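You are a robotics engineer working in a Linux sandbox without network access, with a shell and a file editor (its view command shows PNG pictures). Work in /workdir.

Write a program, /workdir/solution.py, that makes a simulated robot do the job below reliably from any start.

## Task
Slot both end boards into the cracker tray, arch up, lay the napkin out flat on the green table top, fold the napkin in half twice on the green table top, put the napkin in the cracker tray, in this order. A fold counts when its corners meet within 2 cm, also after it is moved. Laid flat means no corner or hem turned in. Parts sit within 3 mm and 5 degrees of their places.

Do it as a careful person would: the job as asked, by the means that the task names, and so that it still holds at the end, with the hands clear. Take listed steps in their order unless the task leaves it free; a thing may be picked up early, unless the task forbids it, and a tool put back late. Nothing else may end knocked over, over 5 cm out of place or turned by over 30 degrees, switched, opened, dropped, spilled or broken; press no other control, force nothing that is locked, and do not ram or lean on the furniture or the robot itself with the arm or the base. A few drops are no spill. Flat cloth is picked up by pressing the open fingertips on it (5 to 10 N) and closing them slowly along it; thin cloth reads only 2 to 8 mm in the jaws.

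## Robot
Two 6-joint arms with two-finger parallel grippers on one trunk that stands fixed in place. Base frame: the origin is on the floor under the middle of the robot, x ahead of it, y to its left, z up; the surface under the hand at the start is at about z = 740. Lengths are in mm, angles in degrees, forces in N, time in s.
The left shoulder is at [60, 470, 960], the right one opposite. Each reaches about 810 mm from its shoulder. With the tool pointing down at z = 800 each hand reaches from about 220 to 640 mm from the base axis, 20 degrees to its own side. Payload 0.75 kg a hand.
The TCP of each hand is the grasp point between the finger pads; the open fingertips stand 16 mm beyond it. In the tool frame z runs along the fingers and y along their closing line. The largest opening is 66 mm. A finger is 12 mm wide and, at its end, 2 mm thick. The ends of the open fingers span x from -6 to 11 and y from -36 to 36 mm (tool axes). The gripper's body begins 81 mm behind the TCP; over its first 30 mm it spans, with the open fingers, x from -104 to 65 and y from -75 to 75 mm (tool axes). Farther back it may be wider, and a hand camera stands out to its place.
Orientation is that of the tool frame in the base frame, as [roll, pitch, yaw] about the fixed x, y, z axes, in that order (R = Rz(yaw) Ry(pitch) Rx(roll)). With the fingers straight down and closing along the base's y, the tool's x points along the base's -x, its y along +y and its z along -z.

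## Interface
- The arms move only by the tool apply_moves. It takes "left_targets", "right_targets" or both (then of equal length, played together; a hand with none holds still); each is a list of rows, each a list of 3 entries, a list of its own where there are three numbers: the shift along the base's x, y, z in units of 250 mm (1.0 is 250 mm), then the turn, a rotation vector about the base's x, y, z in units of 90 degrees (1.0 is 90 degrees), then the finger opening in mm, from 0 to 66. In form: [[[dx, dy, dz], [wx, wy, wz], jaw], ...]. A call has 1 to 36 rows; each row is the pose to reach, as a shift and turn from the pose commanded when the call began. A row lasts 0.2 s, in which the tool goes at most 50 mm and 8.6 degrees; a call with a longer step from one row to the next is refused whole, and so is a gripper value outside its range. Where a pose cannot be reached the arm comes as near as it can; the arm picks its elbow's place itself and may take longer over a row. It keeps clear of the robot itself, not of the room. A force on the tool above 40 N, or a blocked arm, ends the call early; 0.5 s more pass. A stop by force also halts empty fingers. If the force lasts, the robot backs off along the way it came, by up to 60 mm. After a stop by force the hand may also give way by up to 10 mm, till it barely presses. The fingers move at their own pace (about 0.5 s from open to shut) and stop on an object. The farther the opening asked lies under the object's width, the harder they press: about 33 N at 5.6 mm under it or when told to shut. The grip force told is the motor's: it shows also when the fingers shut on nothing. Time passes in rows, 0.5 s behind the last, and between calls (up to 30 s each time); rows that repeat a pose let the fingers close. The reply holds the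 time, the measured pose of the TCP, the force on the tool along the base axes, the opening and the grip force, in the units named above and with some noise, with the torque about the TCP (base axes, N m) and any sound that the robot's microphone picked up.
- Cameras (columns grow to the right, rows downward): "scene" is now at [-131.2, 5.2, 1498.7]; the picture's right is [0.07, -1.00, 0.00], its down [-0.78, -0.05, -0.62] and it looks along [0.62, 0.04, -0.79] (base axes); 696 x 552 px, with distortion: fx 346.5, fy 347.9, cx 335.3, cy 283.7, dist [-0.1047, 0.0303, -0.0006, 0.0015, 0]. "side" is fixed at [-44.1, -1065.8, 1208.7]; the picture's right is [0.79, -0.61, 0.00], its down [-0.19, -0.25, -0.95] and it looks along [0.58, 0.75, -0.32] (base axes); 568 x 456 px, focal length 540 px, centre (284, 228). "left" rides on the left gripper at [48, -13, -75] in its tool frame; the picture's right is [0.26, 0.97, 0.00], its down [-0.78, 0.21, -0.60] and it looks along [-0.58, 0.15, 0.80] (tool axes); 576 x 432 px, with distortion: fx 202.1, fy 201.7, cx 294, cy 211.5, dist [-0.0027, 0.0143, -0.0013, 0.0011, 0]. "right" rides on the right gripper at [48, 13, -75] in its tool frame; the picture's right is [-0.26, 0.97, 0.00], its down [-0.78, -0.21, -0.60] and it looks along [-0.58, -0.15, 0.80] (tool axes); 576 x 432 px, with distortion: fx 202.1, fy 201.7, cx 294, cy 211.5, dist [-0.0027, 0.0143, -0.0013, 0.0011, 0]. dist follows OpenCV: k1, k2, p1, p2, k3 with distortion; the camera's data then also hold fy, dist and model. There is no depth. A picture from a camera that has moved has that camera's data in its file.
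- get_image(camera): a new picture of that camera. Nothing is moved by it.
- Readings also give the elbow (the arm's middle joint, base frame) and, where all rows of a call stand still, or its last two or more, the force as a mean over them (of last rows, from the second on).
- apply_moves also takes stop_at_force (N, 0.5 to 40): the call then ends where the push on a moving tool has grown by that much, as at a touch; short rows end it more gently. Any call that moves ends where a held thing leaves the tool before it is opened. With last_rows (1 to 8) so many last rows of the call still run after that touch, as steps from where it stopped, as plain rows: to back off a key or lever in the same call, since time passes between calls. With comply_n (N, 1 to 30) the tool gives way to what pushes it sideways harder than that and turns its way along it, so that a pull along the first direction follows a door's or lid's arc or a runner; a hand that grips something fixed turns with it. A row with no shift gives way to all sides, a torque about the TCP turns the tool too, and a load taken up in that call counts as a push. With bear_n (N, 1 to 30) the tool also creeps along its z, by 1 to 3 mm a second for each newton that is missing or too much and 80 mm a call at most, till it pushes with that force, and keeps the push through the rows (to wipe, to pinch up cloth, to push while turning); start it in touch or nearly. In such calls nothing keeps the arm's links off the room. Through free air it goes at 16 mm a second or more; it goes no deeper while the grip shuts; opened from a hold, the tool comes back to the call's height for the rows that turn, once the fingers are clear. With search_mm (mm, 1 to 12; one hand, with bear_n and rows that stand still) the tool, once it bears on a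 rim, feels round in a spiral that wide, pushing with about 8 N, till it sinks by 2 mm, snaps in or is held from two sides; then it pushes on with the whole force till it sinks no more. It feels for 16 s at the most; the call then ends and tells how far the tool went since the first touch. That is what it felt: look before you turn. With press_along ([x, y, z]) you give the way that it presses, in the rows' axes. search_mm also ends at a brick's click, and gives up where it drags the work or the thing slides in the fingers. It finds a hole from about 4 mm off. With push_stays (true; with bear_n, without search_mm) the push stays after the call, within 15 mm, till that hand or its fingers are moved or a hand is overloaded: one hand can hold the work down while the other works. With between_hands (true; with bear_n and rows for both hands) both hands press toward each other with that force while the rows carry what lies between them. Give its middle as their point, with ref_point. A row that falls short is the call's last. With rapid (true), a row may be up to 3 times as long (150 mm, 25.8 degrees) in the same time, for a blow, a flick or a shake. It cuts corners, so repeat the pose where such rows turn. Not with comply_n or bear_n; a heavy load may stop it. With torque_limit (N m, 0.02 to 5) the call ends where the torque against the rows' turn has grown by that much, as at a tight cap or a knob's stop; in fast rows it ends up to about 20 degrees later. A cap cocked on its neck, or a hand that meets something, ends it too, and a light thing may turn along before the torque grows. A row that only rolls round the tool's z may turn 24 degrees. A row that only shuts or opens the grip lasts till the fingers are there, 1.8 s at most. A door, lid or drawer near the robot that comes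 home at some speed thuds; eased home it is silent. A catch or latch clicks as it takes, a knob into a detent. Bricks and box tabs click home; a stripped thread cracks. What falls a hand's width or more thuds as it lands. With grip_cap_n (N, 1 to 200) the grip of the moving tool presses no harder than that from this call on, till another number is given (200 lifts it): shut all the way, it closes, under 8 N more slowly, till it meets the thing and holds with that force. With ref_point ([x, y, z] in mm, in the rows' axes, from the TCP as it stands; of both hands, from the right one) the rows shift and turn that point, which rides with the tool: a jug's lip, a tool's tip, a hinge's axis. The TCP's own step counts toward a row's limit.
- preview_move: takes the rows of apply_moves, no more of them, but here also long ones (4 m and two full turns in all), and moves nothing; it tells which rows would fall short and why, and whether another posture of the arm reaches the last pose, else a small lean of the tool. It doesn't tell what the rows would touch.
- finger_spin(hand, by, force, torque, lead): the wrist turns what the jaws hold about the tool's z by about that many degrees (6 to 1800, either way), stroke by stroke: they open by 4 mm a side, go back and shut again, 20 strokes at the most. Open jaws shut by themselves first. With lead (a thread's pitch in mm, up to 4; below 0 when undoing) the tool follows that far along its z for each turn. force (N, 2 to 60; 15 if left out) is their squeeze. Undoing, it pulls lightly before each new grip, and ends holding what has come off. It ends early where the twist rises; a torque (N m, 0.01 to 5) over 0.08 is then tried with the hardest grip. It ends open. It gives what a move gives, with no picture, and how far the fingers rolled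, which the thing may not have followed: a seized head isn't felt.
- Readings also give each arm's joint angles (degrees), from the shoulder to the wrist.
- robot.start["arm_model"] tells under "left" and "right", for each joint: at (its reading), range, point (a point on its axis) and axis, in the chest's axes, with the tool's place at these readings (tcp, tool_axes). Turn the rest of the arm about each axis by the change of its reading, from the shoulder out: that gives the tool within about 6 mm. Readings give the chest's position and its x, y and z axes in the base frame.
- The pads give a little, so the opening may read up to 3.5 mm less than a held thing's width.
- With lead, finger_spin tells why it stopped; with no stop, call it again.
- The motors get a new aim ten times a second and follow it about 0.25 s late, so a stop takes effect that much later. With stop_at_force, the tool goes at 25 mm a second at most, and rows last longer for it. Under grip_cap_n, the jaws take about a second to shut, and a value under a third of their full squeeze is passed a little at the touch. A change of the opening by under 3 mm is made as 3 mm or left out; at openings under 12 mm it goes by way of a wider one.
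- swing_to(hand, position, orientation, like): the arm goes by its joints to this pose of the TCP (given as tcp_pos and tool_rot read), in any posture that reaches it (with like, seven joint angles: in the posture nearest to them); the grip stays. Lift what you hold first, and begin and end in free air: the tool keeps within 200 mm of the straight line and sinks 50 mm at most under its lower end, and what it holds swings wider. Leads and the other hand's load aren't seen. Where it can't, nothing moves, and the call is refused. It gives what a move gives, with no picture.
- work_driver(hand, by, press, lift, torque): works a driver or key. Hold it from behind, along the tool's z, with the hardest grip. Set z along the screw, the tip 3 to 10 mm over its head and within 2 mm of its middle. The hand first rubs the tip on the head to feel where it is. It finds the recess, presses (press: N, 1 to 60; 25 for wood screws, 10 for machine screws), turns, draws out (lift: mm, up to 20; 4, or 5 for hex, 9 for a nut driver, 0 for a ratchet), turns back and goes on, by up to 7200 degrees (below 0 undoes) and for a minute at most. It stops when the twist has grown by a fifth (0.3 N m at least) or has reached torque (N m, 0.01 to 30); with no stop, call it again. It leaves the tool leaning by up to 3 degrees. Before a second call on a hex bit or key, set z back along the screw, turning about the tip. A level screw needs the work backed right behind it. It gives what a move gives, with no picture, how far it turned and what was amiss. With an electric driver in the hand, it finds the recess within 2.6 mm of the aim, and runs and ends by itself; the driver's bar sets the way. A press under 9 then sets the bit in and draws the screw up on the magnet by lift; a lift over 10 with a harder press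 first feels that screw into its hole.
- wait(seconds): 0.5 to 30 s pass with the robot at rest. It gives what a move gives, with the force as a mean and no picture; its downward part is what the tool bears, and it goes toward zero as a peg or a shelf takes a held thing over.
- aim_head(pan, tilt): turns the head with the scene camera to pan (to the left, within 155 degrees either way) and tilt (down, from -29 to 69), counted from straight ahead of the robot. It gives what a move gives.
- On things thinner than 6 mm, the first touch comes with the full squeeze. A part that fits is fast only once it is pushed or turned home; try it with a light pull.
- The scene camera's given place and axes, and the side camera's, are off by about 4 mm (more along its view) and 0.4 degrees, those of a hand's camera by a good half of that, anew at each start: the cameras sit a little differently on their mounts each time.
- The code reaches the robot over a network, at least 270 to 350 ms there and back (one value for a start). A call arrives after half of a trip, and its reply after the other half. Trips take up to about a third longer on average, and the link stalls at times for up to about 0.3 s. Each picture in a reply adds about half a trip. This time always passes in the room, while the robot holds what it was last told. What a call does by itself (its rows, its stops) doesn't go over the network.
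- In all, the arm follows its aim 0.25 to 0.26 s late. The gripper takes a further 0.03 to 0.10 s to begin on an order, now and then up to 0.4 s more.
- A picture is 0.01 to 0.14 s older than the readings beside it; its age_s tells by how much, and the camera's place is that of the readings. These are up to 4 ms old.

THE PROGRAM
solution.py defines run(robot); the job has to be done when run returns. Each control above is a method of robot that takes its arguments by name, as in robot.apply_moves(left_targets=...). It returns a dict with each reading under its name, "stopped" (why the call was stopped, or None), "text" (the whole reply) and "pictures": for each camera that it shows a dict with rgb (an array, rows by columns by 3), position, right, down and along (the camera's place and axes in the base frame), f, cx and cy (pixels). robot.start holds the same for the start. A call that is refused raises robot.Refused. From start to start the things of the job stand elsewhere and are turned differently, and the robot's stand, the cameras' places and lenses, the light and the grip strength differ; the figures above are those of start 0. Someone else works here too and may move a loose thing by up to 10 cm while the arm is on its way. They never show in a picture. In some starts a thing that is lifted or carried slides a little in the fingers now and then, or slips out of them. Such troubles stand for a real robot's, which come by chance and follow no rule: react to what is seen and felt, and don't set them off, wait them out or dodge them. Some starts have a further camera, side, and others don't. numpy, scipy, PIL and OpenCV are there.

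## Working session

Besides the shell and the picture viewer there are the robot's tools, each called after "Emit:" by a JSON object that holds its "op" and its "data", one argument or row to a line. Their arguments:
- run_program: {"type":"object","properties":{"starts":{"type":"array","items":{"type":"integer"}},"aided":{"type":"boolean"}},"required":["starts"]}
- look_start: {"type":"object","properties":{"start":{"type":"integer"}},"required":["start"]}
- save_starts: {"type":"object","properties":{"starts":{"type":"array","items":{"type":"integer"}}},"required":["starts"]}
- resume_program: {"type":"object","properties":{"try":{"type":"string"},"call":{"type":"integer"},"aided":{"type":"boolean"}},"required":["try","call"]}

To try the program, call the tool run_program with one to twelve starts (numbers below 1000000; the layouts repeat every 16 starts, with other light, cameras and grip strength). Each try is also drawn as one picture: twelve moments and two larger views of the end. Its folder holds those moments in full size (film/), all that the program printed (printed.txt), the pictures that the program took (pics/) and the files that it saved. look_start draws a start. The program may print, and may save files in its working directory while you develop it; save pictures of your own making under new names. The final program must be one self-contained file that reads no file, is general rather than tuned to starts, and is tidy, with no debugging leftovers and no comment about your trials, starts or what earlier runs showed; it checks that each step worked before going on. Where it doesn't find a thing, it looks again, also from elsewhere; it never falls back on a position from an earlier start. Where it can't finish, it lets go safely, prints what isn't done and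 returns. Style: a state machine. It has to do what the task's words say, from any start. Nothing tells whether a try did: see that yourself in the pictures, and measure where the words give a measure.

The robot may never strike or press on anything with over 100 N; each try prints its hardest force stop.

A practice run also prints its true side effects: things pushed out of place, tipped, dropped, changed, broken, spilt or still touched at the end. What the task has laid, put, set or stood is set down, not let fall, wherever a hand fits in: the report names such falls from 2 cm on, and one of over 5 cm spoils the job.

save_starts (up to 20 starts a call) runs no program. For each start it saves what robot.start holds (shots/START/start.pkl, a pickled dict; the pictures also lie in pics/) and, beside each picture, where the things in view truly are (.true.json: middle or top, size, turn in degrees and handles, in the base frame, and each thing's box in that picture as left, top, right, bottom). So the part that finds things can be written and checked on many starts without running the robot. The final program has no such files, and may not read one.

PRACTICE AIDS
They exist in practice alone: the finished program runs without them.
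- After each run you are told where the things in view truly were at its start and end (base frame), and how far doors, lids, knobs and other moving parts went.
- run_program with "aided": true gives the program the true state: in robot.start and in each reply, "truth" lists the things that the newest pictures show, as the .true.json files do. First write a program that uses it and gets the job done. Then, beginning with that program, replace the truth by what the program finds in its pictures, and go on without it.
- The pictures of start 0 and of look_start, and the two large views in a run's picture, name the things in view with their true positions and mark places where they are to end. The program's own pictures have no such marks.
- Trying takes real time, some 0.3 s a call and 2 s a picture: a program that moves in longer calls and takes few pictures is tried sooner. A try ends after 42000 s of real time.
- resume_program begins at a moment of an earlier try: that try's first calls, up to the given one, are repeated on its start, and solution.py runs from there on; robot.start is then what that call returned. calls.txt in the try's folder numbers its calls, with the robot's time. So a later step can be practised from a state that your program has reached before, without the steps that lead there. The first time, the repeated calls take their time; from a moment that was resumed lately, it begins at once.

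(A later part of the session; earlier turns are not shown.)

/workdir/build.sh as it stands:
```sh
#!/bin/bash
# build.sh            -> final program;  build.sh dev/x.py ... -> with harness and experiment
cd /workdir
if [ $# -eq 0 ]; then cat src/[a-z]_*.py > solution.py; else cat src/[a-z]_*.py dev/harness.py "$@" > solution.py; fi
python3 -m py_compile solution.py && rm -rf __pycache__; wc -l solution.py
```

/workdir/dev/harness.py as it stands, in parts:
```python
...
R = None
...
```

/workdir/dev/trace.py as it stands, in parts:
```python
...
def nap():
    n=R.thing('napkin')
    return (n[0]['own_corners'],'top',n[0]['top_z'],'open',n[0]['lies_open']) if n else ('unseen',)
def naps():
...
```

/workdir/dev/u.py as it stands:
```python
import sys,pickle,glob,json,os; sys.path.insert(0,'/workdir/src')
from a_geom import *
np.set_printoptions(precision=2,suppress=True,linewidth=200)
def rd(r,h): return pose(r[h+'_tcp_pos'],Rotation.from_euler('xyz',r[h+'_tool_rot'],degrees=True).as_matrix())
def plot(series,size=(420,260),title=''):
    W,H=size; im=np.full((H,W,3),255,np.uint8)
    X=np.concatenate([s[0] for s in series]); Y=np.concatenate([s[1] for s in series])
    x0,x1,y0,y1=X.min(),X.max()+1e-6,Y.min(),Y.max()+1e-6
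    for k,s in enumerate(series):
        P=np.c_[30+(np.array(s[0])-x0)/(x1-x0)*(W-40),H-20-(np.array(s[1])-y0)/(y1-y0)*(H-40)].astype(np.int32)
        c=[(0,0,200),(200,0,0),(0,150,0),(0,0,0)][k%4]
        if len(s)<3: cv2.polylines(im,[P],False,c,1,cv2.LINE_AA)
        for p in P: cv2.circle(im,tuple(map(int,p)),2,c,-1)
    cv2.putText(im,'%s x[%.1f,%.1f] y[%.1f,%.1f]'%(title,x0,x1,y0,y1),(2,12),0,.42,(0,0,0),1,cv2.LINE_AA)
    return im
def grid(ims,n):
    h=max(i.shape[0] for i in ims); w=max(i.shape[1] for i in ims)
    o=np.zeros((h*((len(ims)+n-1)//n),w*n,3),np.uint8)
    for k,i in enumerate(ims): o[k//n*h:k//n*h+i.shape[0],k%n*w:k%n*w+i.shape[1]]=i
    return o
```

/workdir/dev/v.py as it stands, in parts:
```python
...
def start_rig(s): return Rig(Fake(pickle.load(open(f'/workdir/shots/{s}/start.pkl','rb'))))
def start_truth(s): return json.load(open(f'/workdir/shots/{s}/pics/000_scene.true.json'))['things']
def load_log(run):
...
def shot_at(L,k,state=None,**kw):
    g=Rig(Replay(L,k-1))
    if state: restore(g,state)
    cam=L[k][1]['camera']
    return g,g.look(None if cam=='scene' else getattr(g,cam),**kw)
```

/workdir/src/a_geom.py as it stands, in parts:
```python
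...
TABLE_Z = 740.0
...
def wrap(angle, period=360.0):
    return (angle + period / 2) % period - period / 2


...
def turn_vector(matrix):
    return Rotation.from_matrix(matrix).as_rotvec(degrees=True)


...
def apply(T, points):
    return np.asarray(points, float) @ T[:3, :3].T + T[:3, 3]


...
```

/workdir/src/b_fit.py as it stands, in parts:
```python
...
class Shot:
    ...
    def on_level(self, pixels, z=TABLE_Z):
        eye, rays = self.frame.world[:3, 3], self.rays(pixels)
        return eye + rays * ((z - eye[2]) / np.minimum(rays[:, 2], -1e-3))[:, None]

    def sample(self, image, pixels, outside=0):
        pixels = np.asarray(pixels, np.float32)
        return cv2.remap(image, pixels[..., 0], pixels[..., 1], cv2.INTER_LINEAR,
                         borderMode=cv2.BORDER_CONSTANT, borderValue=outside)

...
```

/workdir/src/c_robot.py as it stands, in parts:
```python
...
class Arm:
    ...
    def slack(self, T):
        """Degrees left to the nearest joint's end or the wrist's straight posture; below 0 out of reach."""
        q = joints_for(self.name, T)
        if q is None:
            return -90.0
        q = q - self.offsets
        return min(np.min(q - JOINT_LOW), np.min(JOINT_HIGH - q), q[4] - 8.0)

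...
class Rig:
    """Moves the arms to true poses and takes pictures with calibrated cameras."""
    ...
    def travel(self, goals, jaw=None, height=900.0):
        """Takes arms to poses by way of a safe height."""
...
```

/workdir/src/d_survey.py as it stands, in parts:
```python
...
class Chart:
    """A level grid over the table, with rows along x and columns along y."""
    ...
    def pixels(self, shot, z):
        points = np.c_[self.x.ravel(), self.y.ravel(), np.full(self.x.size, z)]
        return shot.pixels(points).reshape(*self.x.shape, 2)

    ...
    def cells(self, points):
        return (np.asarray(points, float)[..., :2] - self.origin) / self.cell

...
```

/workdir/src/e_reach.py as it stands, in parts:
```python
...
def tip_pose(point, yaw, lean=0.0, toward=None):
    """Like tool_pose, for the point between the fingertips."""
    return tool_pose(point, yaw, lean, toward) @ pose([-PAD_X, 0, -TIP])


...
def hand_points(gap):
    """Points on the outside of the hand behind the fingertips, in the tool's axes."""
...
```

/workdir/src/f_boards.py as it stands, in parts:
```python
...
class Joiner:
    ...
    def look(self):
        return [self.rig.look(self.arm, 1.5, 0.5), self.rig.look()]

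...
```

```bash
cd /workdir; ls runs/019_start9 runs/019_start9/film runs/019_start9/pics; cat runs/019_start9/dev.txt; cat runs/019_start9/printed.txt | tail -20; cat runs/019_start9/calls.txt | tail -20 | cut -c1-300
```

```text
runs/019_start9:
calls.txt
dev.txt
film
film.png
log.pkl
pics
printed.txt
solution.py
state_0.pkl

runs/019_start9/film:
00_167s.png
01_168s.png
02_168s.png
03_174s.png
04_174s.png
05_184s.png
06_184s.png
07_194s.png
08_194s.png
09_205s.png
10_205s.png
11_206s.png

runs/019_start9/pics:
110_scene.json
110_scene.png
112_scene.json
112_scene.png
[0 t168 r0] ===== fold
[1 t174 r12] travel err (array([2.8, 1. , 7.9]), np.float64(1.0)) (array([3.7, 0.6, 8.2]), np.float64(0.9))
[2 t174 r15] survey [ 360.5 -302.5] 91.6 [('crack', [362.0, -301.0, 761.0], -89.0, 0), ('end b', [583.0, -216.0, 775.0], -77.0, 0), ('end b', [626.0, -206.0, 775.0], -77.0, 0)]
[2 t174 r15] VIEW (267,-60,1) (268,267,2) (592,288,15) (597,-42,7) top 16 open 0.97 d [325 327 330 331 451 476]
[2 t174 r15]    cloth [[258, -69], [606, -51], [593, 291], [253, 272]] len [348. 343. 340. 341.] blunt [ 9. 12.  3. 13.] rag [ 6.  3. 12.  6.] area 1.08
[3 t184 r36] travel err (array([ 2.9, -0.9,  1.8]), np.float64(0.3)) (array([-4.1,  1.7,  0.4]), np.float64(0.7))
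[6 t192 r101] pinch l tip [429. 267. 740.] F [-4.  2. 13.] gap 2.4 fl -0.8 r tip [433. -43. 745.] F [-3. -2. 14.] gap 0.0 fl 3.5 (290,-66,1) (289,266,14) (577,299,14) (608,-33,7) top 17 open 0.91 d [290 320 332 334 437 465]
[8 t196 r133] pinch r tip [432. -41. 744.] F [-2. -1. 15.] gap 0.0 fl 3.2 (289,-66,1) (289,266,14) (578,296,15) (601,-37,8) top 17 open 0.91 d [291 313 332 334 435 463]
[10 t203 r216] pinch r tip [432. -41. 744.] F [-2. -1. 13.] gap 4.8 fl 3.3 (287,-65,1) (289,266,14) (579,294,15) (599,-39,8) top 17 open 0.91 d [291 313 331 334 435 463]
[10 t203 r216] lay [356.  62.] line 101 travel [-1.  -0.2] run 290
[11 t205 r232]   stopped: stopped in row 4 (right hand): the held thing left the tool; the commanded pose is now the measured one
[11 t205 r232] SETBACK in follow the napkin slipped from the fingers
[11 t205 r232] SETBACK in lay the napkin slipped from the fingers
[11 t205 r232] SETBACK in fold the napkin slipped from the fingers
[11 t205 r232] Traceback (most recent call last):
  File "solution.py", line 1599, in run
    try: experiment(R)
         ~~~~~~~~~~^^^
  File "solution.py", line 1740, in experiment
    J.fold(); J.fold(); J.view_napkin(); keepjob(J)
    ~~~~~~^^
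  File "solution.py", line 1682, in g
    try: r=f(*a,**k)
           ~^^^^^^^^
  File "solution.py", line 1543, in fold
    self.hands.lay(lay, paths)
    ~~~~~~~~~~~~~~^^^^^^^^^^^^
  File "solution.py", line 1682, in g
    try: r=f(*a,**k)
           ~^^^^^^^^
  File "solution.py", line 1337, in lay
    self.follow(paths, 0, 2, speed=120)
    ~~~~~~~~~~~^^^^^^^^^^^^^^^^^^^^^^^^
  File "solution.py", line 1682, in g
    try: r=f(*a,**k)
           ~^^^^^^^^
  File "solution.py", line 1325, in follow
    raise Setback("the napkin slipped from the fingers")
<run_path>.Setback: the napkin slipped from the fingers

", line 1682, in g
    try: r=f(*a,**k)
           ~^^^^^^^^
  File "solution.py", line 1543, in fold
    self.hands.lay(lay, paths)
    ~~~~~~~~~~~~~~^^^^^^^^^^^^
  File "solution.py", line 1682, in g
    try: r=f(*a,**k)
           ~^^^^^^^^
  File "solution.py", line 1337, in lay
    self.follow(paths, 0, 2, speed=120)
    ~~~~~~~~~~~^^^^^^^^^^^^^^^^^^^^^^^^
  File "solution.py", line 1682, in g
    try: r=f(*a,**k)
           ~^^^^^^^^
  File "solution.py", line 1325, in follow
    raise Setback("the napkin slipped from the fingers")
<run_path>.Setback: the napkin slipped from the fingers

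calls 11 sim 205 real 232
70 149.1 s apply_moves
71 154.6 s apply_moves
72 154.9 s get_image
73 161.3 s apply_moves
74 162.8 s apply_moves
75 164.2 s apply_moves
76 166.1 s apply_moves
77 167.3 s apply_moves
78 167.6 s get_image
79 173.9 s apply_moves
80 174.2 s get_image
81 183.5 s apply_moves
82 184.8 s apply_moves
83 186.0 s apply_moves
84 192.5 s apply_moves
85 193.7 s apply_moves
86 195.7 s apply_moves
87 197.0 s apply_moves
88 203.4 s apply_moves
89 205.4 s apply_moves
```

View /workdir/runs/019_start9/film.png

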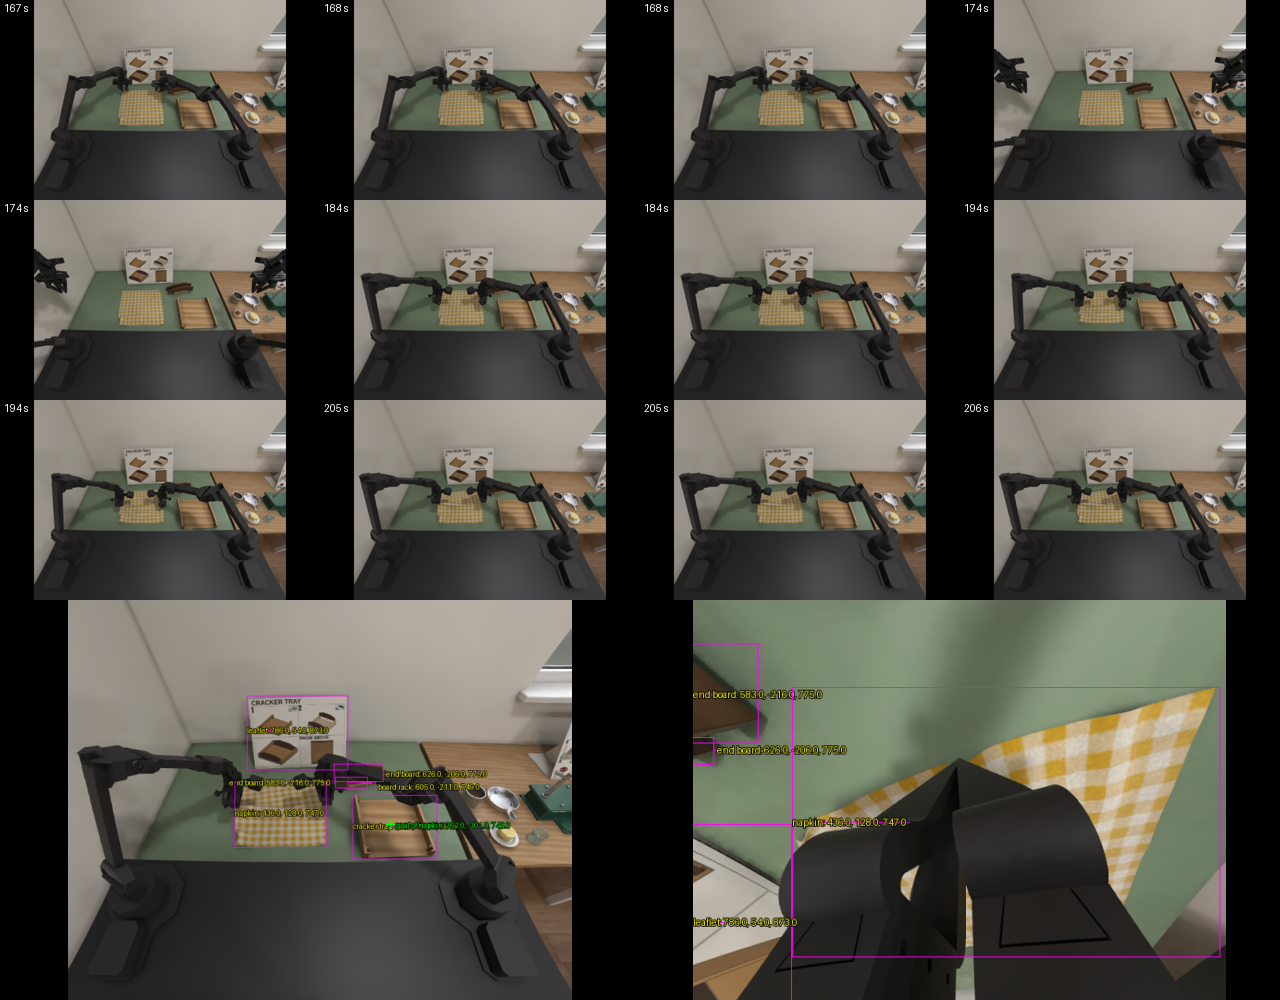

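```bash
cd /workdir/dev; python3 -c "import mujoco" 2>&1 | tail -1; nproc; cat > t30.py <<'E'
from v import *
ims=[]
for s in range(16):
    g=start_rig(s); sh=g.look(); n=[t for t in start_truth(s) if t['name']=='napkin'][0]
    c=np.array(n['centre']); ch=Chart((c[0]-150,c[0]+150),(c[1]-150,c[1]+150),1.0)
    im=sh.sample(sh.rgb,ch.pixels(sh,755)).astype(np.uint8)[:,:,::-1].copy()
    im=np.clip(im*(130/np.median(im[...,1])),0,255).astype(np.uint8)
    C=np.array(n['own_corners']); P=sh.on_level(sh.pixels(C),755)
    im=im[::-1,::-1].copy()
    for k,p in enumerate(P):
        r,cc=ch.cells(p); cv2.circle(im,(int(299-cc),int(299-r)),3,(0,0,255),-1); cv2.putText(im,'%d:%d'%(k,C[k,2]-740),(int(299-cc)+4,int(299-r)),0,.45,(255,0,0),1,cv2.LINE_AA)
    cv2.putText(im,'%d %s'%(s,c[:2]),(2,12),0,.45,(0,0,0),1,cv2.LINE_AA); ims.append(im)
cv2.imwrite('../v/a.png',grid(ims,4))
print(n)
E
python3 t30.py
```

```text
2
{'name': 'napkin', 'centre': [422.0, 405.0, 757.0], 'corners': [[547.0, 326.0, 753.0], [532.0, 508.0, 745.0], [335.0, 471.0, 748.0], [315.0, 373.0, 741.0]], 'top_z': 799.0, 'own_corners': [[385.0, 452.0, 741.0], [315.0, 373.0, 741.0], [524.0, 367.0, 741.0], [532.0, 508.0, 745.0]], 'lies_open': 0.3, 'box': [171, 258, 254, 333]}
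```

View /workdir/v/a.png

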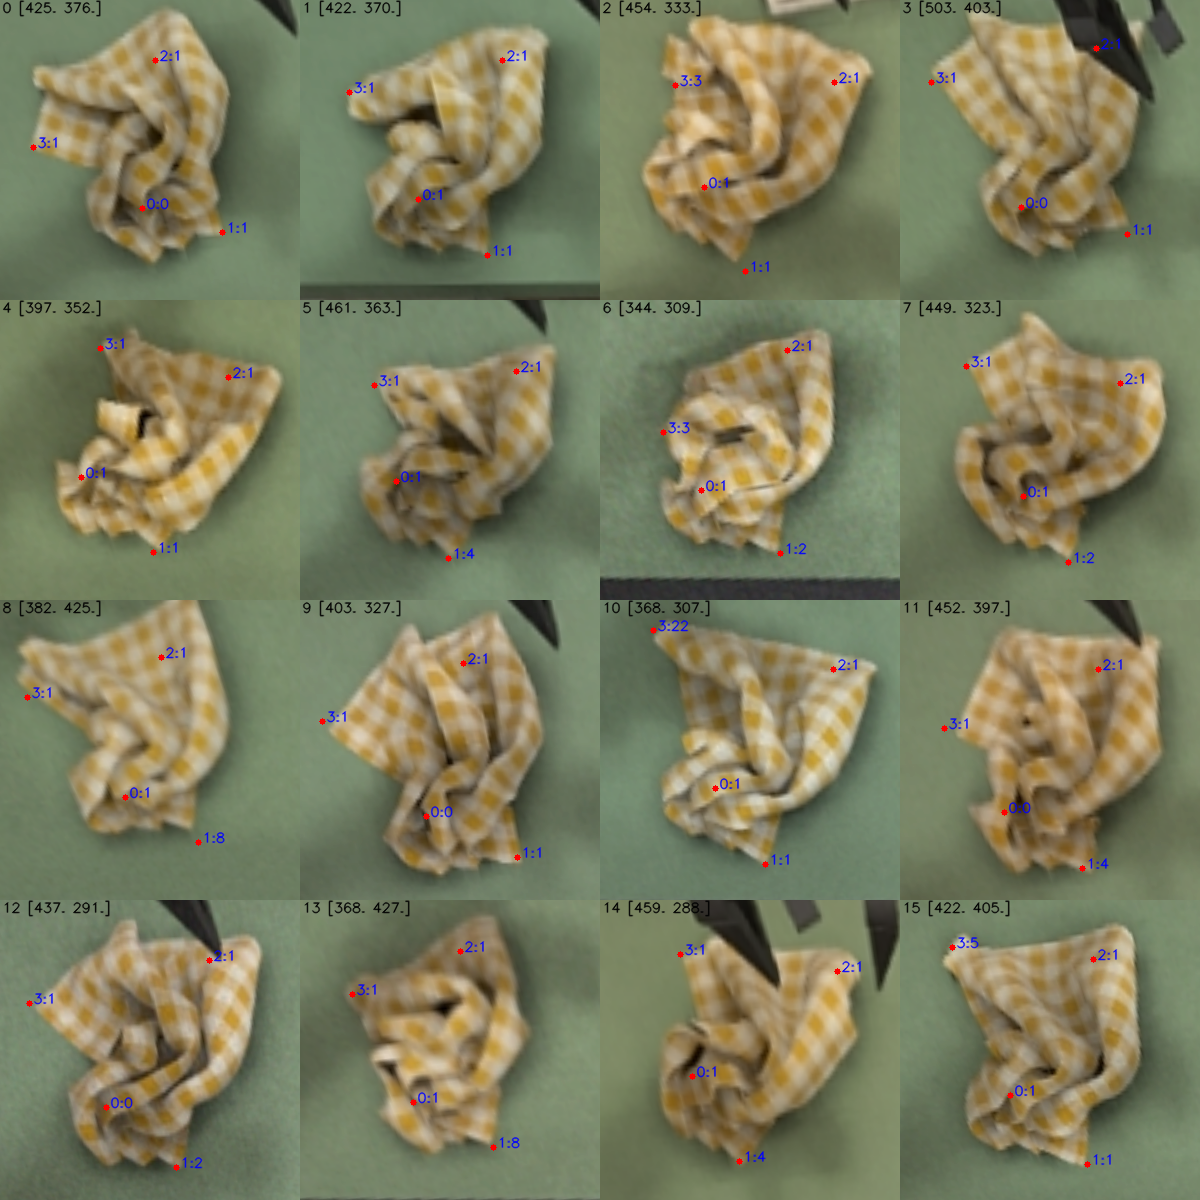

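```bash
cd /workdir/dev; ls ../runs | tr '\n' ' '; cat e9.py; ls ../runs/013_start9 ../runs/013_start9/pics; grep -v "^\[.*\] *stopped" ../runs/011_start9/dev.txt | grep napkin | cut -c1-200 | head -20
```

```text
002_start0 003_start0 004_start10 004_start4 004_start5 004_start6 005_start0 005_start3 005_start5 005_start9 006_start0 006_start10 006_start11 006_start3 006_start4 006_start5 006_start6 006_start9 007_start9 008_start9 009_start9 010_start9 011_start9 012_start9 013_start9 014_start9 015_start9 016_start9 017_start1 017_start3 017_start4 017_start7 018_start16 018_start17 018_start18 018_start20 018_start21 018_start22 018_start24 018_start26 018_start28 018_start29 018_start30 018_start31 019_start9 def experiment(R):
    rig=Rig(R); L,Rr=rig.left,rig.right
    restore(rig,'/workdir/runs/006_start9/state_16.pkl')
    touch(rig,{L:([490,225],180),Rr:([490,-40],180)},24,3); napkin()
    slide(rig,{L:([550,255],180),Rr:([550,-10],180)},3); napkin(); rise(rig,[L,Rr]); rig.look()
    touch(rig,{Rr:([440,70],200)},24,10,push_stays=True)
    touch(rig,{L:([380,210],135)},24,2); rig.look(L)
    slide(rig,{L:([275,290],135)},2); napkin(); status('pin',Rr); rig.look(L); rise(rig,[L]); rig.look()
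    touch(rig,{L:([520,220],225)},24,2)
    slide(rig,{L:([610,310],225)},2); napkin(); status('pin',Rr); rig.look(L); rise(rig,[L,Rr])
    park(rig); topview(rig,'top'); keep(rig)
../runs/013_start9:
calls.txt
dev.txt
film
film.png
log.pkl
pics
printed.txt
solution.py
state_25.pkl
top.png

../runs/013_start9/pics:
100_scene.json
100_scene.png
107_scene.json
107_scene.png
115_left.json
115_left.png
117_left.json
117_left.png
119_scene.json
119_scene.png
125_left.json
125_left.png
128_scene.json
128_scene.png
[6 t129 r126] napkin [[337.0, -6.0, 745.0], [325.0, 329.0, 758.0], [455.0, 258.0, 744.0], [574.0, 21.0, 752.0]] top 791.0 open 0.65
[8 t133 r174] napkin [[241.0, -86.0, 1060.0], [222.0, 217.0, 1055.0], [272.0, 202.0, 786.0], [281.0, -101.0, 821.0]] top 1095.0 open 0.16
[10 t138 r222] napkin [[517.0, -106.0, 741.0], [511.0, 222.0, 741.0], [239.0, 215.0, 741.0], [309.0, -88.0, 741.0]] top 779.0 open 0.77
[11 t140 r236] napkin [[504.0, -103.0, 746.0], [513.0, 224.0, 743.0], [239.0, 215.0, 741.0], [309.0, -88.0, 741.0]] top 772.0 open 0.83
[15 t148 r261] napkin [[506.0, -104.0, 745.0], [513.0, 224.0, 743.0], [239.0, 215.0, 741.0], [309.0, -88.0, 741.0]] top 772.0 open 0.83
```

```bash
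cd /workdir/dev; cat e4.py e5.py e7.py; for r in 008 009 011 013; do echo == $r; grep napkin ../runs/${r}_start9/dev.txt | cut -c1-170; done; cat > t31.py <<'E'
from u import *
fs=[]
for r in ('008','011','013'): fs+=sorted(glob.glob(f'/workdir/runs/{r}_start9/pics/*scene.png'))
ims=[]
for f in fs:
    im=cv2.imread(f); im=cv2.resize(im[130:340,130:420],(406,294),interpolation=cv2.INTER_CUBIC)
    cv2.putText(im,f[14:17]+' '+os.path.basename(f)[:3],(3,14),0,.5,(0,0,255),1,cv2.LINE_AA); ims.append(im)
cv2.imwrite('/workdir/v/a.png',grid(ims,4))
E
python3 t31.py
```

```text
def experiment(R):
    rig=Rig(R); L,Rr=rig.left,rig.right
    restore(rig,'/workdir/runs/006_start9/state_16.pkl'); L.jaw=0
    status('start',L); y0=yaw_of(L.pose); note(y0)
    yaw=180 if abs(wrap(y0-180))<90 else 0
    rig.move({L:[tip_pose([380,390,950],yaw),tip_pose([370,400,1105],yaw)]},hold=1); status('up',L); rig.look(); napkin()
    rig.move({L:[tip_pose([370,330,1090],yaw),tip_pose([370,200,980],yaw),tip_pose([370,0,790],yaw),tip_pose([370,-30,760],yaw)]},speed=150); status('laid',L); rig.look(); napkin()
    rig.move({L:tip_pose([370,-30,743],yaw)},speed=80)
    rig.play({L:[(L.q,0)]*2+[(L.q,40)]},bear_n=3); status('open',L)
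    rig.move({L:tip_pose([370,-30,850],yaw)},jaw=40); rig.look(L)
    rig.travel({L:tip_pose([330,250,1050],180)},jaw=66); rig.look(L); rig.look(); napkin()
    keep(rig)
def experiment(R):
    rig=Rig(R); L,Rr=rig.left,rig.right
    restore(rig,'/workdir/runs/006_start9/state_16.pkl')
    pinch2(rig,{L:([447,231],-137),Rr:([378,-6],10)}); rig.look(L); rig.look(Rr); napkin()
    def both(x,z,lean,half=135,y=130,yl=-45,yr=45): return {L:tip_pose([x,y+half,z],yl,lean*0.5),Rr:tip_pose([x,y-half,z],yr,lean)}
    rig.move(both(380,900,15,120,110,-90,30)); 
    rig.move(both(290,1070,25,130,110,-60,45),hold=2); status('up',L,Rr); rig.look(); napkin(); keep(rig)
    P=[both(320,1030,25,130,120),both(420,900,25,130,125),both(520,790,30,130,130),both(545,760,30,130,130)]
    rig.move({a:[p[a] for p in P] for a in (L,Rr)},speed=150); status('laid',L,Rr); rig.look(); napkin(); keep(rig)
    rig.grip((L,Rr),40); rig.move(both(530,830,25,150,130)); park(rig); topview(rig,'top'); keep(rig)
def trial(rig,a,p,inward,opening,force,slow,tilt,lean=0):
    """inward: bearing of closing line toward the cloth's inside; tilt>0: outer finger low"""
    p=np.array([p[0],p[1],TABLE_Z]); yaw=inward+90
    if abs(wrap(yaw-bearing(SHOULDER[a.name]-p)))>90: yaw-=180
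    def at(h):
        T=tip_pose(p+UP*h,yaw); c=p+UP*h
        return pose(c)@pose((0,0,0),turn(-heading(inward+90)*tilt))@pose(-c)@T
    if a.tip[2]>800: rig.travel({a:at(25)},jaw=opening,height=850)
    else: rig.move({a:[shifted(a.pose,UP*15),at(15)]},jaw=opening)
    rig.move({a:at(3)},speed=50)
    rig.play({a:[(a.q,opening)]*3},bear_n=force); f=a.force[2]; t=R.time; c0=np.array(R.thing('napkin')[0]['own_corners'][1])
    rows=list(np.arange(opening-5,11,-5))+[0] if slow else [0]
    rig.play({a:[(a.q,j) for j in rows]},bear_n=force)
    note('TRIAL',opening,force,slow,tilt,'->gap',a.gap,'F %.0f %.0f'%(f,a.force[2]),'t %.1f'%(R.time-t),'tilt %.2f'%math.degrees(math.asin(a.pose[:3,1]@heading(inward)*a.pose[2,1])),'corner moved',np.array(R.thing('napkin')[0]['own_corners'][1])-c0)
    rig.look(a)
    rig.play({a:[(a.q,opening)]},bear_n=4); note('   reopened',np.array(R.thing('napkin')[0]['own_corners'][1])-c0)
def experiment(R):
    rig=Rig(R); L,Rr=rig.left,rig.right
    restore(rig,'/workdir/runs/006_start9/state_16.pkl')
    for v in [(40,7,0,0),(40,7,1,0),(40,7,0,1.5),(40,7,0,-1.5),(40,10,0,0),(28,8,1,0),(40,7,1,1.5),(40,7,1,-1.5),(60,8,0,0),(28,8,0,0)]:
        c=np.array(R.thing('napkin')[0]['own_corners'][1])
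        trial(rig,L,c+[v[0]/2+8,-16,0],0,*v)
== 008
[8 t89 r137] napkin [[356.0, 195.0, 741.0], [400.0, 261.0, 741.0], [444.0, 228.0, 774.0], [378.0, -13.0, 766.0]] top 800.0 open 0.5
[11 t95 r188] napkin [[301.0, -22.0, 762.0], [291.0, 311.0, 794.0], [298.0, 229.0, 1073.0], [297.0, -12.0, 1079.0]] top 1099.0 open 0.11
[13 t99 r220] napkin [[305.0, -6.0, 741.0], [300.0, 326.0, 741.0], [493.0, 253.0, 831.0], [471.0, -7.0, 839.0]] top 858.0 open 0.58
[18 t111 r259] napkin [[305.0, -6.0, 741.0], [300.0, 326.0, 741.0], [474.0, 252.0, 742.0], [573.0, 20.0, 756.0]] top 771.0 open 0.69
== 009
[8 t125 r105] napkin [[326.0, -3.0, 752.0], [287.0, 324.0, 741.0], [460.0, 253.0, 743.0], [575.0, 20.0, 751.0]] top 786.0 open 0.7
[10 t131 r155] napkin [[235.0, -103.0, 1063.0], [230.0, -113.0, 792.0], [331.0, -45.0, 764.0], [291.0, -67.0, 825.0]] top 1098.0 open 0.12
[12 t135 r195] napkin [[523.0, -122.0, 742.0], [249.0, -99.0, 743.0], [389.0, -42.0, 743.0], [335.0, -116.0, 741.0]] top 787.0 open 0.27
[13 t137 r205] napkin [[509.0, -129.0, 741.0], [248.0, -99.0, 744.0], [389.0, -42.0, 743.0], [335.0, -116.0, 741.0]] top 786.0 open 0.27
[17 t145 r233] napkin [[520.0, -133.0, 741.0], [248.0, -100.0, 744.0], [389.0, -42.0, 743.0], [335.0, -116.0, 741.0]] top 786.0 open 0.28
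== 011
[6 t129 r126] napkin [[337.0, -6.0, 745.0], [325.0, 329.0, 758.0], [455.0, 258.0, 744.0], [574.0, 21.0, 752.0]] top 791.0 open 0.65
[8 t133 r174] napkin [[241.0, -86.0, 1060.0], [222.0, 217.0, 1055.0], [272.0, 202.0, 786.0], [281.0, -101.0, 821.0]] top 1095.0 open 0.16
[10 t138 r222] napkin [[517.0, -106.0, 741.0], [511.0, 222.0, 741.0], [239.0, 215.0, 741.0], [309.0, -88.0, 741.0]] top 779.0 open 0.77
[11 t140 r236] napkin [[504.0, -103.0, 746.0], [513.0, 224.0, 743.0], [239.0, 215.0, 741.0], [309.0, -88.0, 741.0]] top 772.0 open 0.83
[15 t148 r261] napkin [[506.0, -104.0, 745.0], [513.0, 224.0, 743.0], [239.0, 215.0, 741.0], [309.0, -88.0, 741.0]] top 772.0 open 0.83
== 013
[3 t164 r30] napkin [[234.0, -74.0, 741.0], [229.0, 228.0, 741.0], [533.0, 262.0, 756.0], [536.0, -65.0, 752.0]] top 761.0 open 0.88
[4 t166 r50] napkin [[267.0, -60.0, 741.0], [268.0, 267.0, 743.0], [593.0, 287.0, 755.0], [596.0, -41.0, 747.0]] top 756.0 open 0.97
[14 t183 r149] napkin [[291.0, -37.0, 741.0], [226.0, 273.0, 741.0], [526.0, 319.0, 755.0], [597.0, -5.0, 747.0]] top 760.0 open 0.88
[21 t195 r228] napkin [[289.0, -56.0, 741.0], [258.0, 272.0, 750.0], [576.0, 311.0, 757.0], [614.0, -3.0, 748.0]] top 757.0 open 0.92
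[25 t204 r257] napkin [[288.0, -56.0, 741.0], [258.0, 272.0, 750.0], [576.0, 311.0, 757.0], [614.0, -4.0, 747.0]] top 757.0 open 0.92
```

View /workdir/v/a.png

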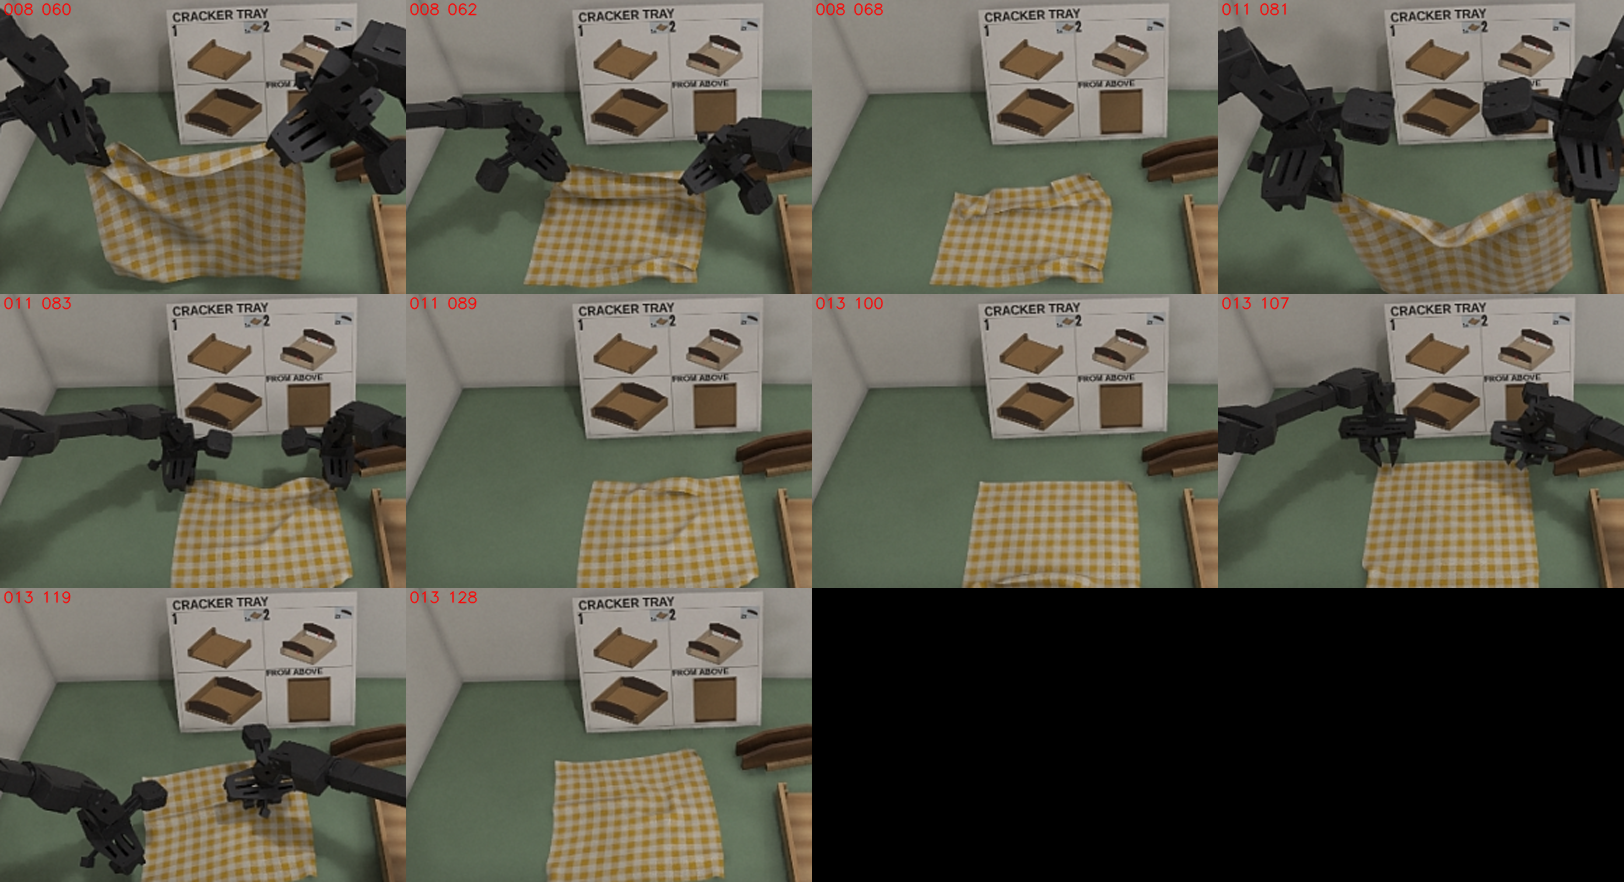

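```bash
cd /workdir/dev; cat > t32.py <<'E'
from v import *
L=load_log('019_start9'); g,sh=shot_at(L,2,'/workdir/runs/006_start9/state_16.pkl')
ch=Chart((230,630),(-100,320),0.5)
im=sh.sample(sh.rgb,ch.pixels(sh,741))[::-1,::-1,::-1].astype(np.uint8).copy()
im=np.clip(im*1.4,0,255).astype(np.uint8)
a=cv2.imread('/workdir/runs/013_start9/pics/117_left.png'); b=cv2.imread('/workdir/runs/013_start9/pics/115_left.png')
o=np.zeros((864,840+576,3),np.uint8); o[:800,:840]=im; o[:432,840:]=a; o[432:,840:]=b
cv2.imwrite('../v/a.png',o)
E
python3 t32.py
```

```text
(no output)
```

View /workdir/v/a.png

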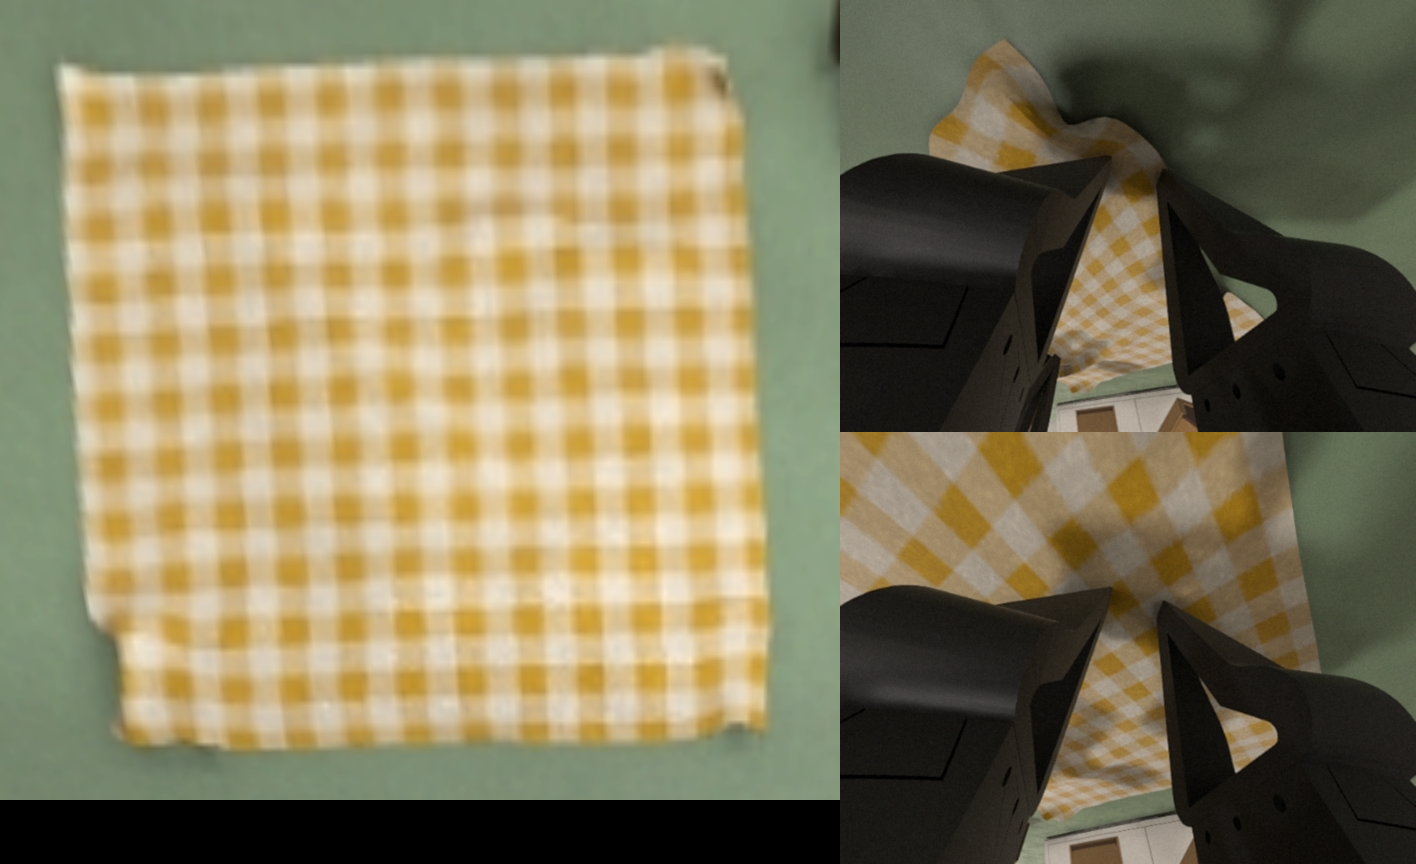

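```bash
cd /workdir
cat > dev/e14.py <<'E'
def experiment(R):
    rig=Rig(R); out=[]
    for a in (rig.left,rig.right):
        sg=1 if a is rig.left else -1
        for y in (280*sg,0):
            rig.travel({a:tip_pose([400,y,1000],180)},jaw=46)
            for yaw in (180,135,225,90,270,0):
                for lean in (-25,0,25):
                    xs=np.arange(300,185,-8.); P=[tip_pose([x,y,TABLE_Z],yaw,lean) for x in xs]
                    if min(a.slack(T) for T in P)<2: continue
                    S=a.reading; P=[tip_pose([400,y,950],180+wrap(yaw-180)/2),tip_pose([400,y,900],yaw,lean)]+P
                    rows=[[((T[:3,3]-S[:3,3])/250).tolist(),(turn_vector(T[:3,:3]@S[:3,:3].T)/90).tolist(),46.] for T in P]
                    try: r=R._r.preview_move(**{a.name+'_targets':rows}); t=r['text']
                    except R.Refused as e: t='REF '+str(e)
                    print(a.name,y,yaw,lean,'|',t.replace('\n',' ')[:700],file=R.out)
        rig.travel({a:tip_pose([270,480*sg,1060],180)})
E
./build.sh dev/e14.py
```

```text
1619 solution.py
```

Emit:
{"op": "run_program", "data": {
  "starts": [9]
}}

```text
start 9: the program ran to its end; ended at 9 s after 18 calls; force stops 0; side effects: none; picture: runs/020_start9/film.png
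truly, at the start (base frame, mm): cracker tray middle [362.0, -301.0, 761.0], turned -89.0 degrees; end board middle [583.0, -216.0, 775.0], turned -77.0 degrees; end board middle [626.0, -206.0, 775.0], turned -77.0 degrees; napkin middle [403.0, 327.0, 756.0], its own corners [[345.0, 357.0, 740.0], [303.0, 263.0, 741.0], [500.0, 318.0, 741.0], [441.0, 462.0, 741.0]], 33% lying open; green table top top [545.0, 40.0, 740.0], turned -90.0 degrees; cracker tray top [362.0, -301.0, 748.0], turned -89.0 degrees; pineapple pulp bundle middle [315.0, -740.0, 763.0], turned -90.0 degrees; small saucer middle [315.0, -740.0, 748.0], turned -90.0 degrees; wooden piston middle [350.0, -635.0, 763.0], turned -90.0 degrees; juice glass middle [295.0, -855.0, 765.0], turned -90.0 degrees; perforated sleeve middle [485.0, -665.0, 775.0], turned -90.0 degrees; juice pan middle [469.0, -815.0, 753.0], turned -90.0 degrees; press frame middle [422.0, -1040.0, 858.0], turned -90.0 degrees
truly, at the end (base frame, mm): cracker tray middle [362.0, -301.0, 761.0], turned -89.0 degrees; end board middle [583.0, -216.0, 775.0], turned -77.0 degrees; end board middle [626.0, -206.0, 775.0], turned -77.0 degrees; napkin middle [403.0, 327.0, 756.0], its own corners [[345.0, 357.0, 740.0], [303.0, 263.0, 741.0], [500.0, 318.0, 741.0], [441.0, 462.0, 741.0]], 33% lying open; green table top top [545.0, 40.0, 740.0], turned -90.0 degrees; cracker tray top [362.0, -301.0, 748.0], turned -89.0 degrees; pineapple pulp bundle middle [315.0, -740.0, 763.0], turned -90.0 degrees; small saucer middle [315.0, -740.0, 748.0], turned -90.0 degrees; wooden piston middle [350.0, -635.0, 763.0], turned -90.0 degrees; juice glass middle [295.0, -855.0, 765.0], turned -90.0 degrees; perforated sleeve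 middle [485.0, -665.0, 775.0], turned -90.0 degrees; juice pan middle [469.0, -815.0, 753.0], turned -90.0 degrees; press frame middle [422.0, -1040.0, 858.0], turned -90.0 degrees
_pose([400,y,1000],180)},jaw=46)
    ~~~~~~~~~~^^^^^^^^^^^^^^^^^^^^^^^^^^^^^^^^^^^^^^^
  File "solution.py", line 633, in travel
    paths[arm] = arm.route(*(self.raised(arm, T, height) for T in (arm.pose, goal))) + [goal]
                 ~~~~~~~~~^^^^^^^^^^^^^^^^^^^^^^^^^^^^^^^^^^^^^^^^^^^^^^^^^^^^^^^^^^
  File "solution.py", line 514, in route
    a, b = self.joints(A), self.joints(B)
                           ~~~~~~~~~~~^^^
  File "solution.py", line 495, in joints
    raise Setback(f"a pose is out of the {self.name} arm's reach")
<run_path>.Setback: a pose is out of the left arm's reach

calls 1 sim 3 real 22
```

```bash
cd /workdir; sed -i 's/rig.travel({a:tip_pose(\[400,y,1000\],180)},jaw=46)/rig.travel({a:tip_pose([330,y+100*sg,900],180)},jaw=46)/; s/tip_pose(\[400,y,950\],180+wrap(yaw-180)\/2),tip_pose(\[400,y,900\],yaw,lean)/tip_pose([330,y,860],180+wrap(yaw-180)\/2),tip_pose([330,y,830],yaw,lean)/' dev/e14.py; ./build.sh dev/e14.py
```

```text
1619 solution.py
```

Emit:
{"op": "run_program", "data": {
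  "starts": [9],
  "aided": true
}}

```text
start 9: the program ran to its end; ended at 44 s after 70 calls; force stops 0; side effects: none; picture: runs/021_start9/film.png
truly, at the start (base frame, mm): cracker tray middle [362.0, -301.0, 761.0], turned -89.0 degrees; end board middle [583.0, -216.0, 775.0], turned -77.0 degrees; end board middle [626.0, -206.0, 775.0], turned -77.0 degrees; napkin middle [403.0, 327.0, 756.0], its own corners [[345.0, 357.0, 740.0], [303.0, 263.0, 741.0], [500.0, 318.0, 741.0], [441.0, 462.0, 741.0]], 33% lying open; green table top top [545.0, 40.0, 740.0], turned -90.0 degrees; cracker tray top [362.0, -301.0, 748.0], turned -89.0 degrees; pineapple pulp bundle middle [315.0, -740.0, 763.0], turned -90.0 degrees; small saucer middle [315.0, -740.0, 748.0], turned -90.0 degrees; wooden piston middle [350.0, -635.0, 763.0], turned -90.0 degrees; juice glass middle [295.0, -855.0, 765.0], turned -90.0 degrees; perforated sleeve middle [485.0, -665.0, 775.0], turned -90.0 degrees; juice pan middle [469.0, -815.0, 753.0], turned -90.0 degrees; press frame middle [422.0, -1040.0, 858.0], turned -90.0 degrees
truly, at the end (base frame, mm): cracker tray middle [362.0, -301.0, 761.0], turned -89.0 degrees; end board middle [583.0, -216.0, 775.0], turned -77.0 degrees; end board middle [626.0, -206.0, 775.0], turned -77.0 degrees; napkin middle [403.0, 327.0, 756.0], its own corners [[345.0, 357.0, 740.0], [303.0, 263.0, 741.0], [500.0, 318.0, 741.0], [441.0, 462.0, 741.0]], 33% lying open; green table top top [545.0, 40.0, 740.0], turned -90.0 degrees; cracker tray top [362.0, -301.0, 748.0], turned -89.0 degrees; wooden piston middle [350.0, -635.0, 763.0], turned -90.0 degrees; pineapple pulp bundle middle [315.0, -740.0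, 763.0], turned -90.0 degrees; perforated sleeve middle [485.0, -665.0, 775.0], turned -90.0 degrees; small saucer middle [315.0, -740.0, 748.0], turned -90.0 degrees
calls 6 sim 44 real 99
```

```bash
cd /workdir; head -c 2500 runs/021_start9/dev.txt; wc runs/021_start9/dev.txt
```

```text
left 280 180 -25 | left hand would fall short: row 7, 8, 9, 10, 11, 12, 13, 14, 15, 16, 17 (row 7: the arm would meet the robot's body; short by 5.0 mm and 0.0 degrees; no clear posture reaches the last pose from here)
left 280 180 0 | left hand would fall short: row 12, 13, 14, 15, 16, 17 (row 12: the arm would meet the robot's body; short by 5.0 mm and 0.0 degrees; no clear posture reaches the last pose from here; it does with the tool turned by [0.0, 15.0, 0.0] degrees about the base axes)
left 280 180 25 | every row is in reach
left 280 135 0 | left hand would fall short: row 12, 13, 14, 15, 16, 17 (row 12: the arm would meet the robot's body; short by 9.0 mm and 0.0 degrees; no clear posture reaches the last pose from here)
left 280 135 25 | left hand would fall short: row 15, 16, 17 (row 15: the arm would meet the robot's body; short by 6.0 mm and 0.0 degrees; no clear posture reaches the last pose from here)
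left 280 225 -25 | left hand would fall short: row 8, 9, 10, 11, 12, 13, 14, 15, 16, 17 (row 8: the arm would meet the robot's body; short by 9.0 mm and 0.0 degrees; no clear posture reaches the last pose from here)
left 280 225 0 | left hand would fall short: row 12, 13, 14, 15, 16, 17 (row 12: the arm would meet the robot's body; short by 8.0 mm and 0.0 degrees; no clear posture reaches the last pose from here)
left 280 225 25 | left hand would fall short: row 15, 16, 17 (row 15: the arm would meet the robot's body; short by 6.0 mm and 0.0 degrees; no clear posture reaches the last pose from here)
left 280 90 -25 | left hand would fall short: row 10, 11, 12, 13, 14, 15, 16, 17 (row 10: the arm would meet the robot's body; short by 7.0 mm and 0.0 degrees; no clear posture reaches the last pose from here)
left 280 90 0 | left hand would fall short: row 10, 11, 12, 13, 14, 15, 16, 17 (row 10: the arm would meet the robot's body; short by 7.0 mm and 0.0 degrees; no clear posture reaches the last pose from here)
left 280 90 25 | left hand would fall short: row 10, 11, 12, 13, 14, 15, 16, 17 (row 10: the arm would meet the robot's body; short by 7.0 mm and 0.0 degrees; no clear posture reaches the last pose from here)
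left 280 270 -25 | left hand would fall short: row 10, 11, 12, 13, 14, 15, 16, 17 (row 10: the arm would meet the robot's body; short by 8.0 mm and 0.0 degrees; no clear posture reaches the last pose from here)
left 280 270 0 | left hand would fall short: row 10, 11, 12, 13, 14, 15, 16, 17 (row 10: the arm would meet the robot's body;    64  2718 12883 runs/021_start9/dev.txt
```

```bash
cd /workdir/dev; cat > t33.py <<'E'
from v import *
for l in open('/workdir/runs/021_start9/dev.txt'):
    h,t=l.split('|',1); a,y,yaw,lean=h.split(); m=re.search(r'row (\d+): (.*?); short by ([\d.]+) mm',t)
    lim=None if not m else 300-8*(int(m[1])-3)+float(m[3])
    mine=[x for x in range(320,180,-2) if not np.any((lambda P:(P[:,0]<186)&(P[:,2]<824))(apply(tip_pose([x,0,740],int(yaw),int(lean)),hand_points(46))))]
    print(a[0],y,yaw,lean,lim,'' if not m else m[2][-12:],'mine',min(mine),end=' || ')
E
python3 t33.py
```

```text
l 280 180 -25 273.0 robot's body mine 306 || l 280 180 0 233.0 robot's body mine 214 || l 280 180 25 None  mine 188 || l 280 135 0 237.0 robot's body mine 258 || l 280 135 25 210.0 robot's body mine 238 || l 280 225 -25 269.0 robot's body mine 306 || l 280 225 0 236.0 robot's body mine 258 || l 280 225 25 210.0 robot's body mine 238 || l 280 90 -25 251.0 robot's body mine 262 || l 280 90 0 251.0 robot's body mine 262 || l 280 90 25 251.0 robot's body mine 262 || l 280 270 -25 252.0 robot's body mine 264 || l 280 270 0 252.0 robot's body mine 262 || l 280 270 25 252.0 robot's body mine 262 || l 280 0 -25 311.0 he shoulder) mine 190 || l 280 0 0 312.0 he shoulder) mine 216 || Traceback (most recent call last):
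  File "/workdir/dev/t33.py", line 6, in <module>
    print(a[0],y,yaw,lean,lim,'' if not m else m[2][-12:],'mine',min(mine),end=' || ')
                                                                 ~~~^^^^^^
ValueError: min() iterable argument is empty
```

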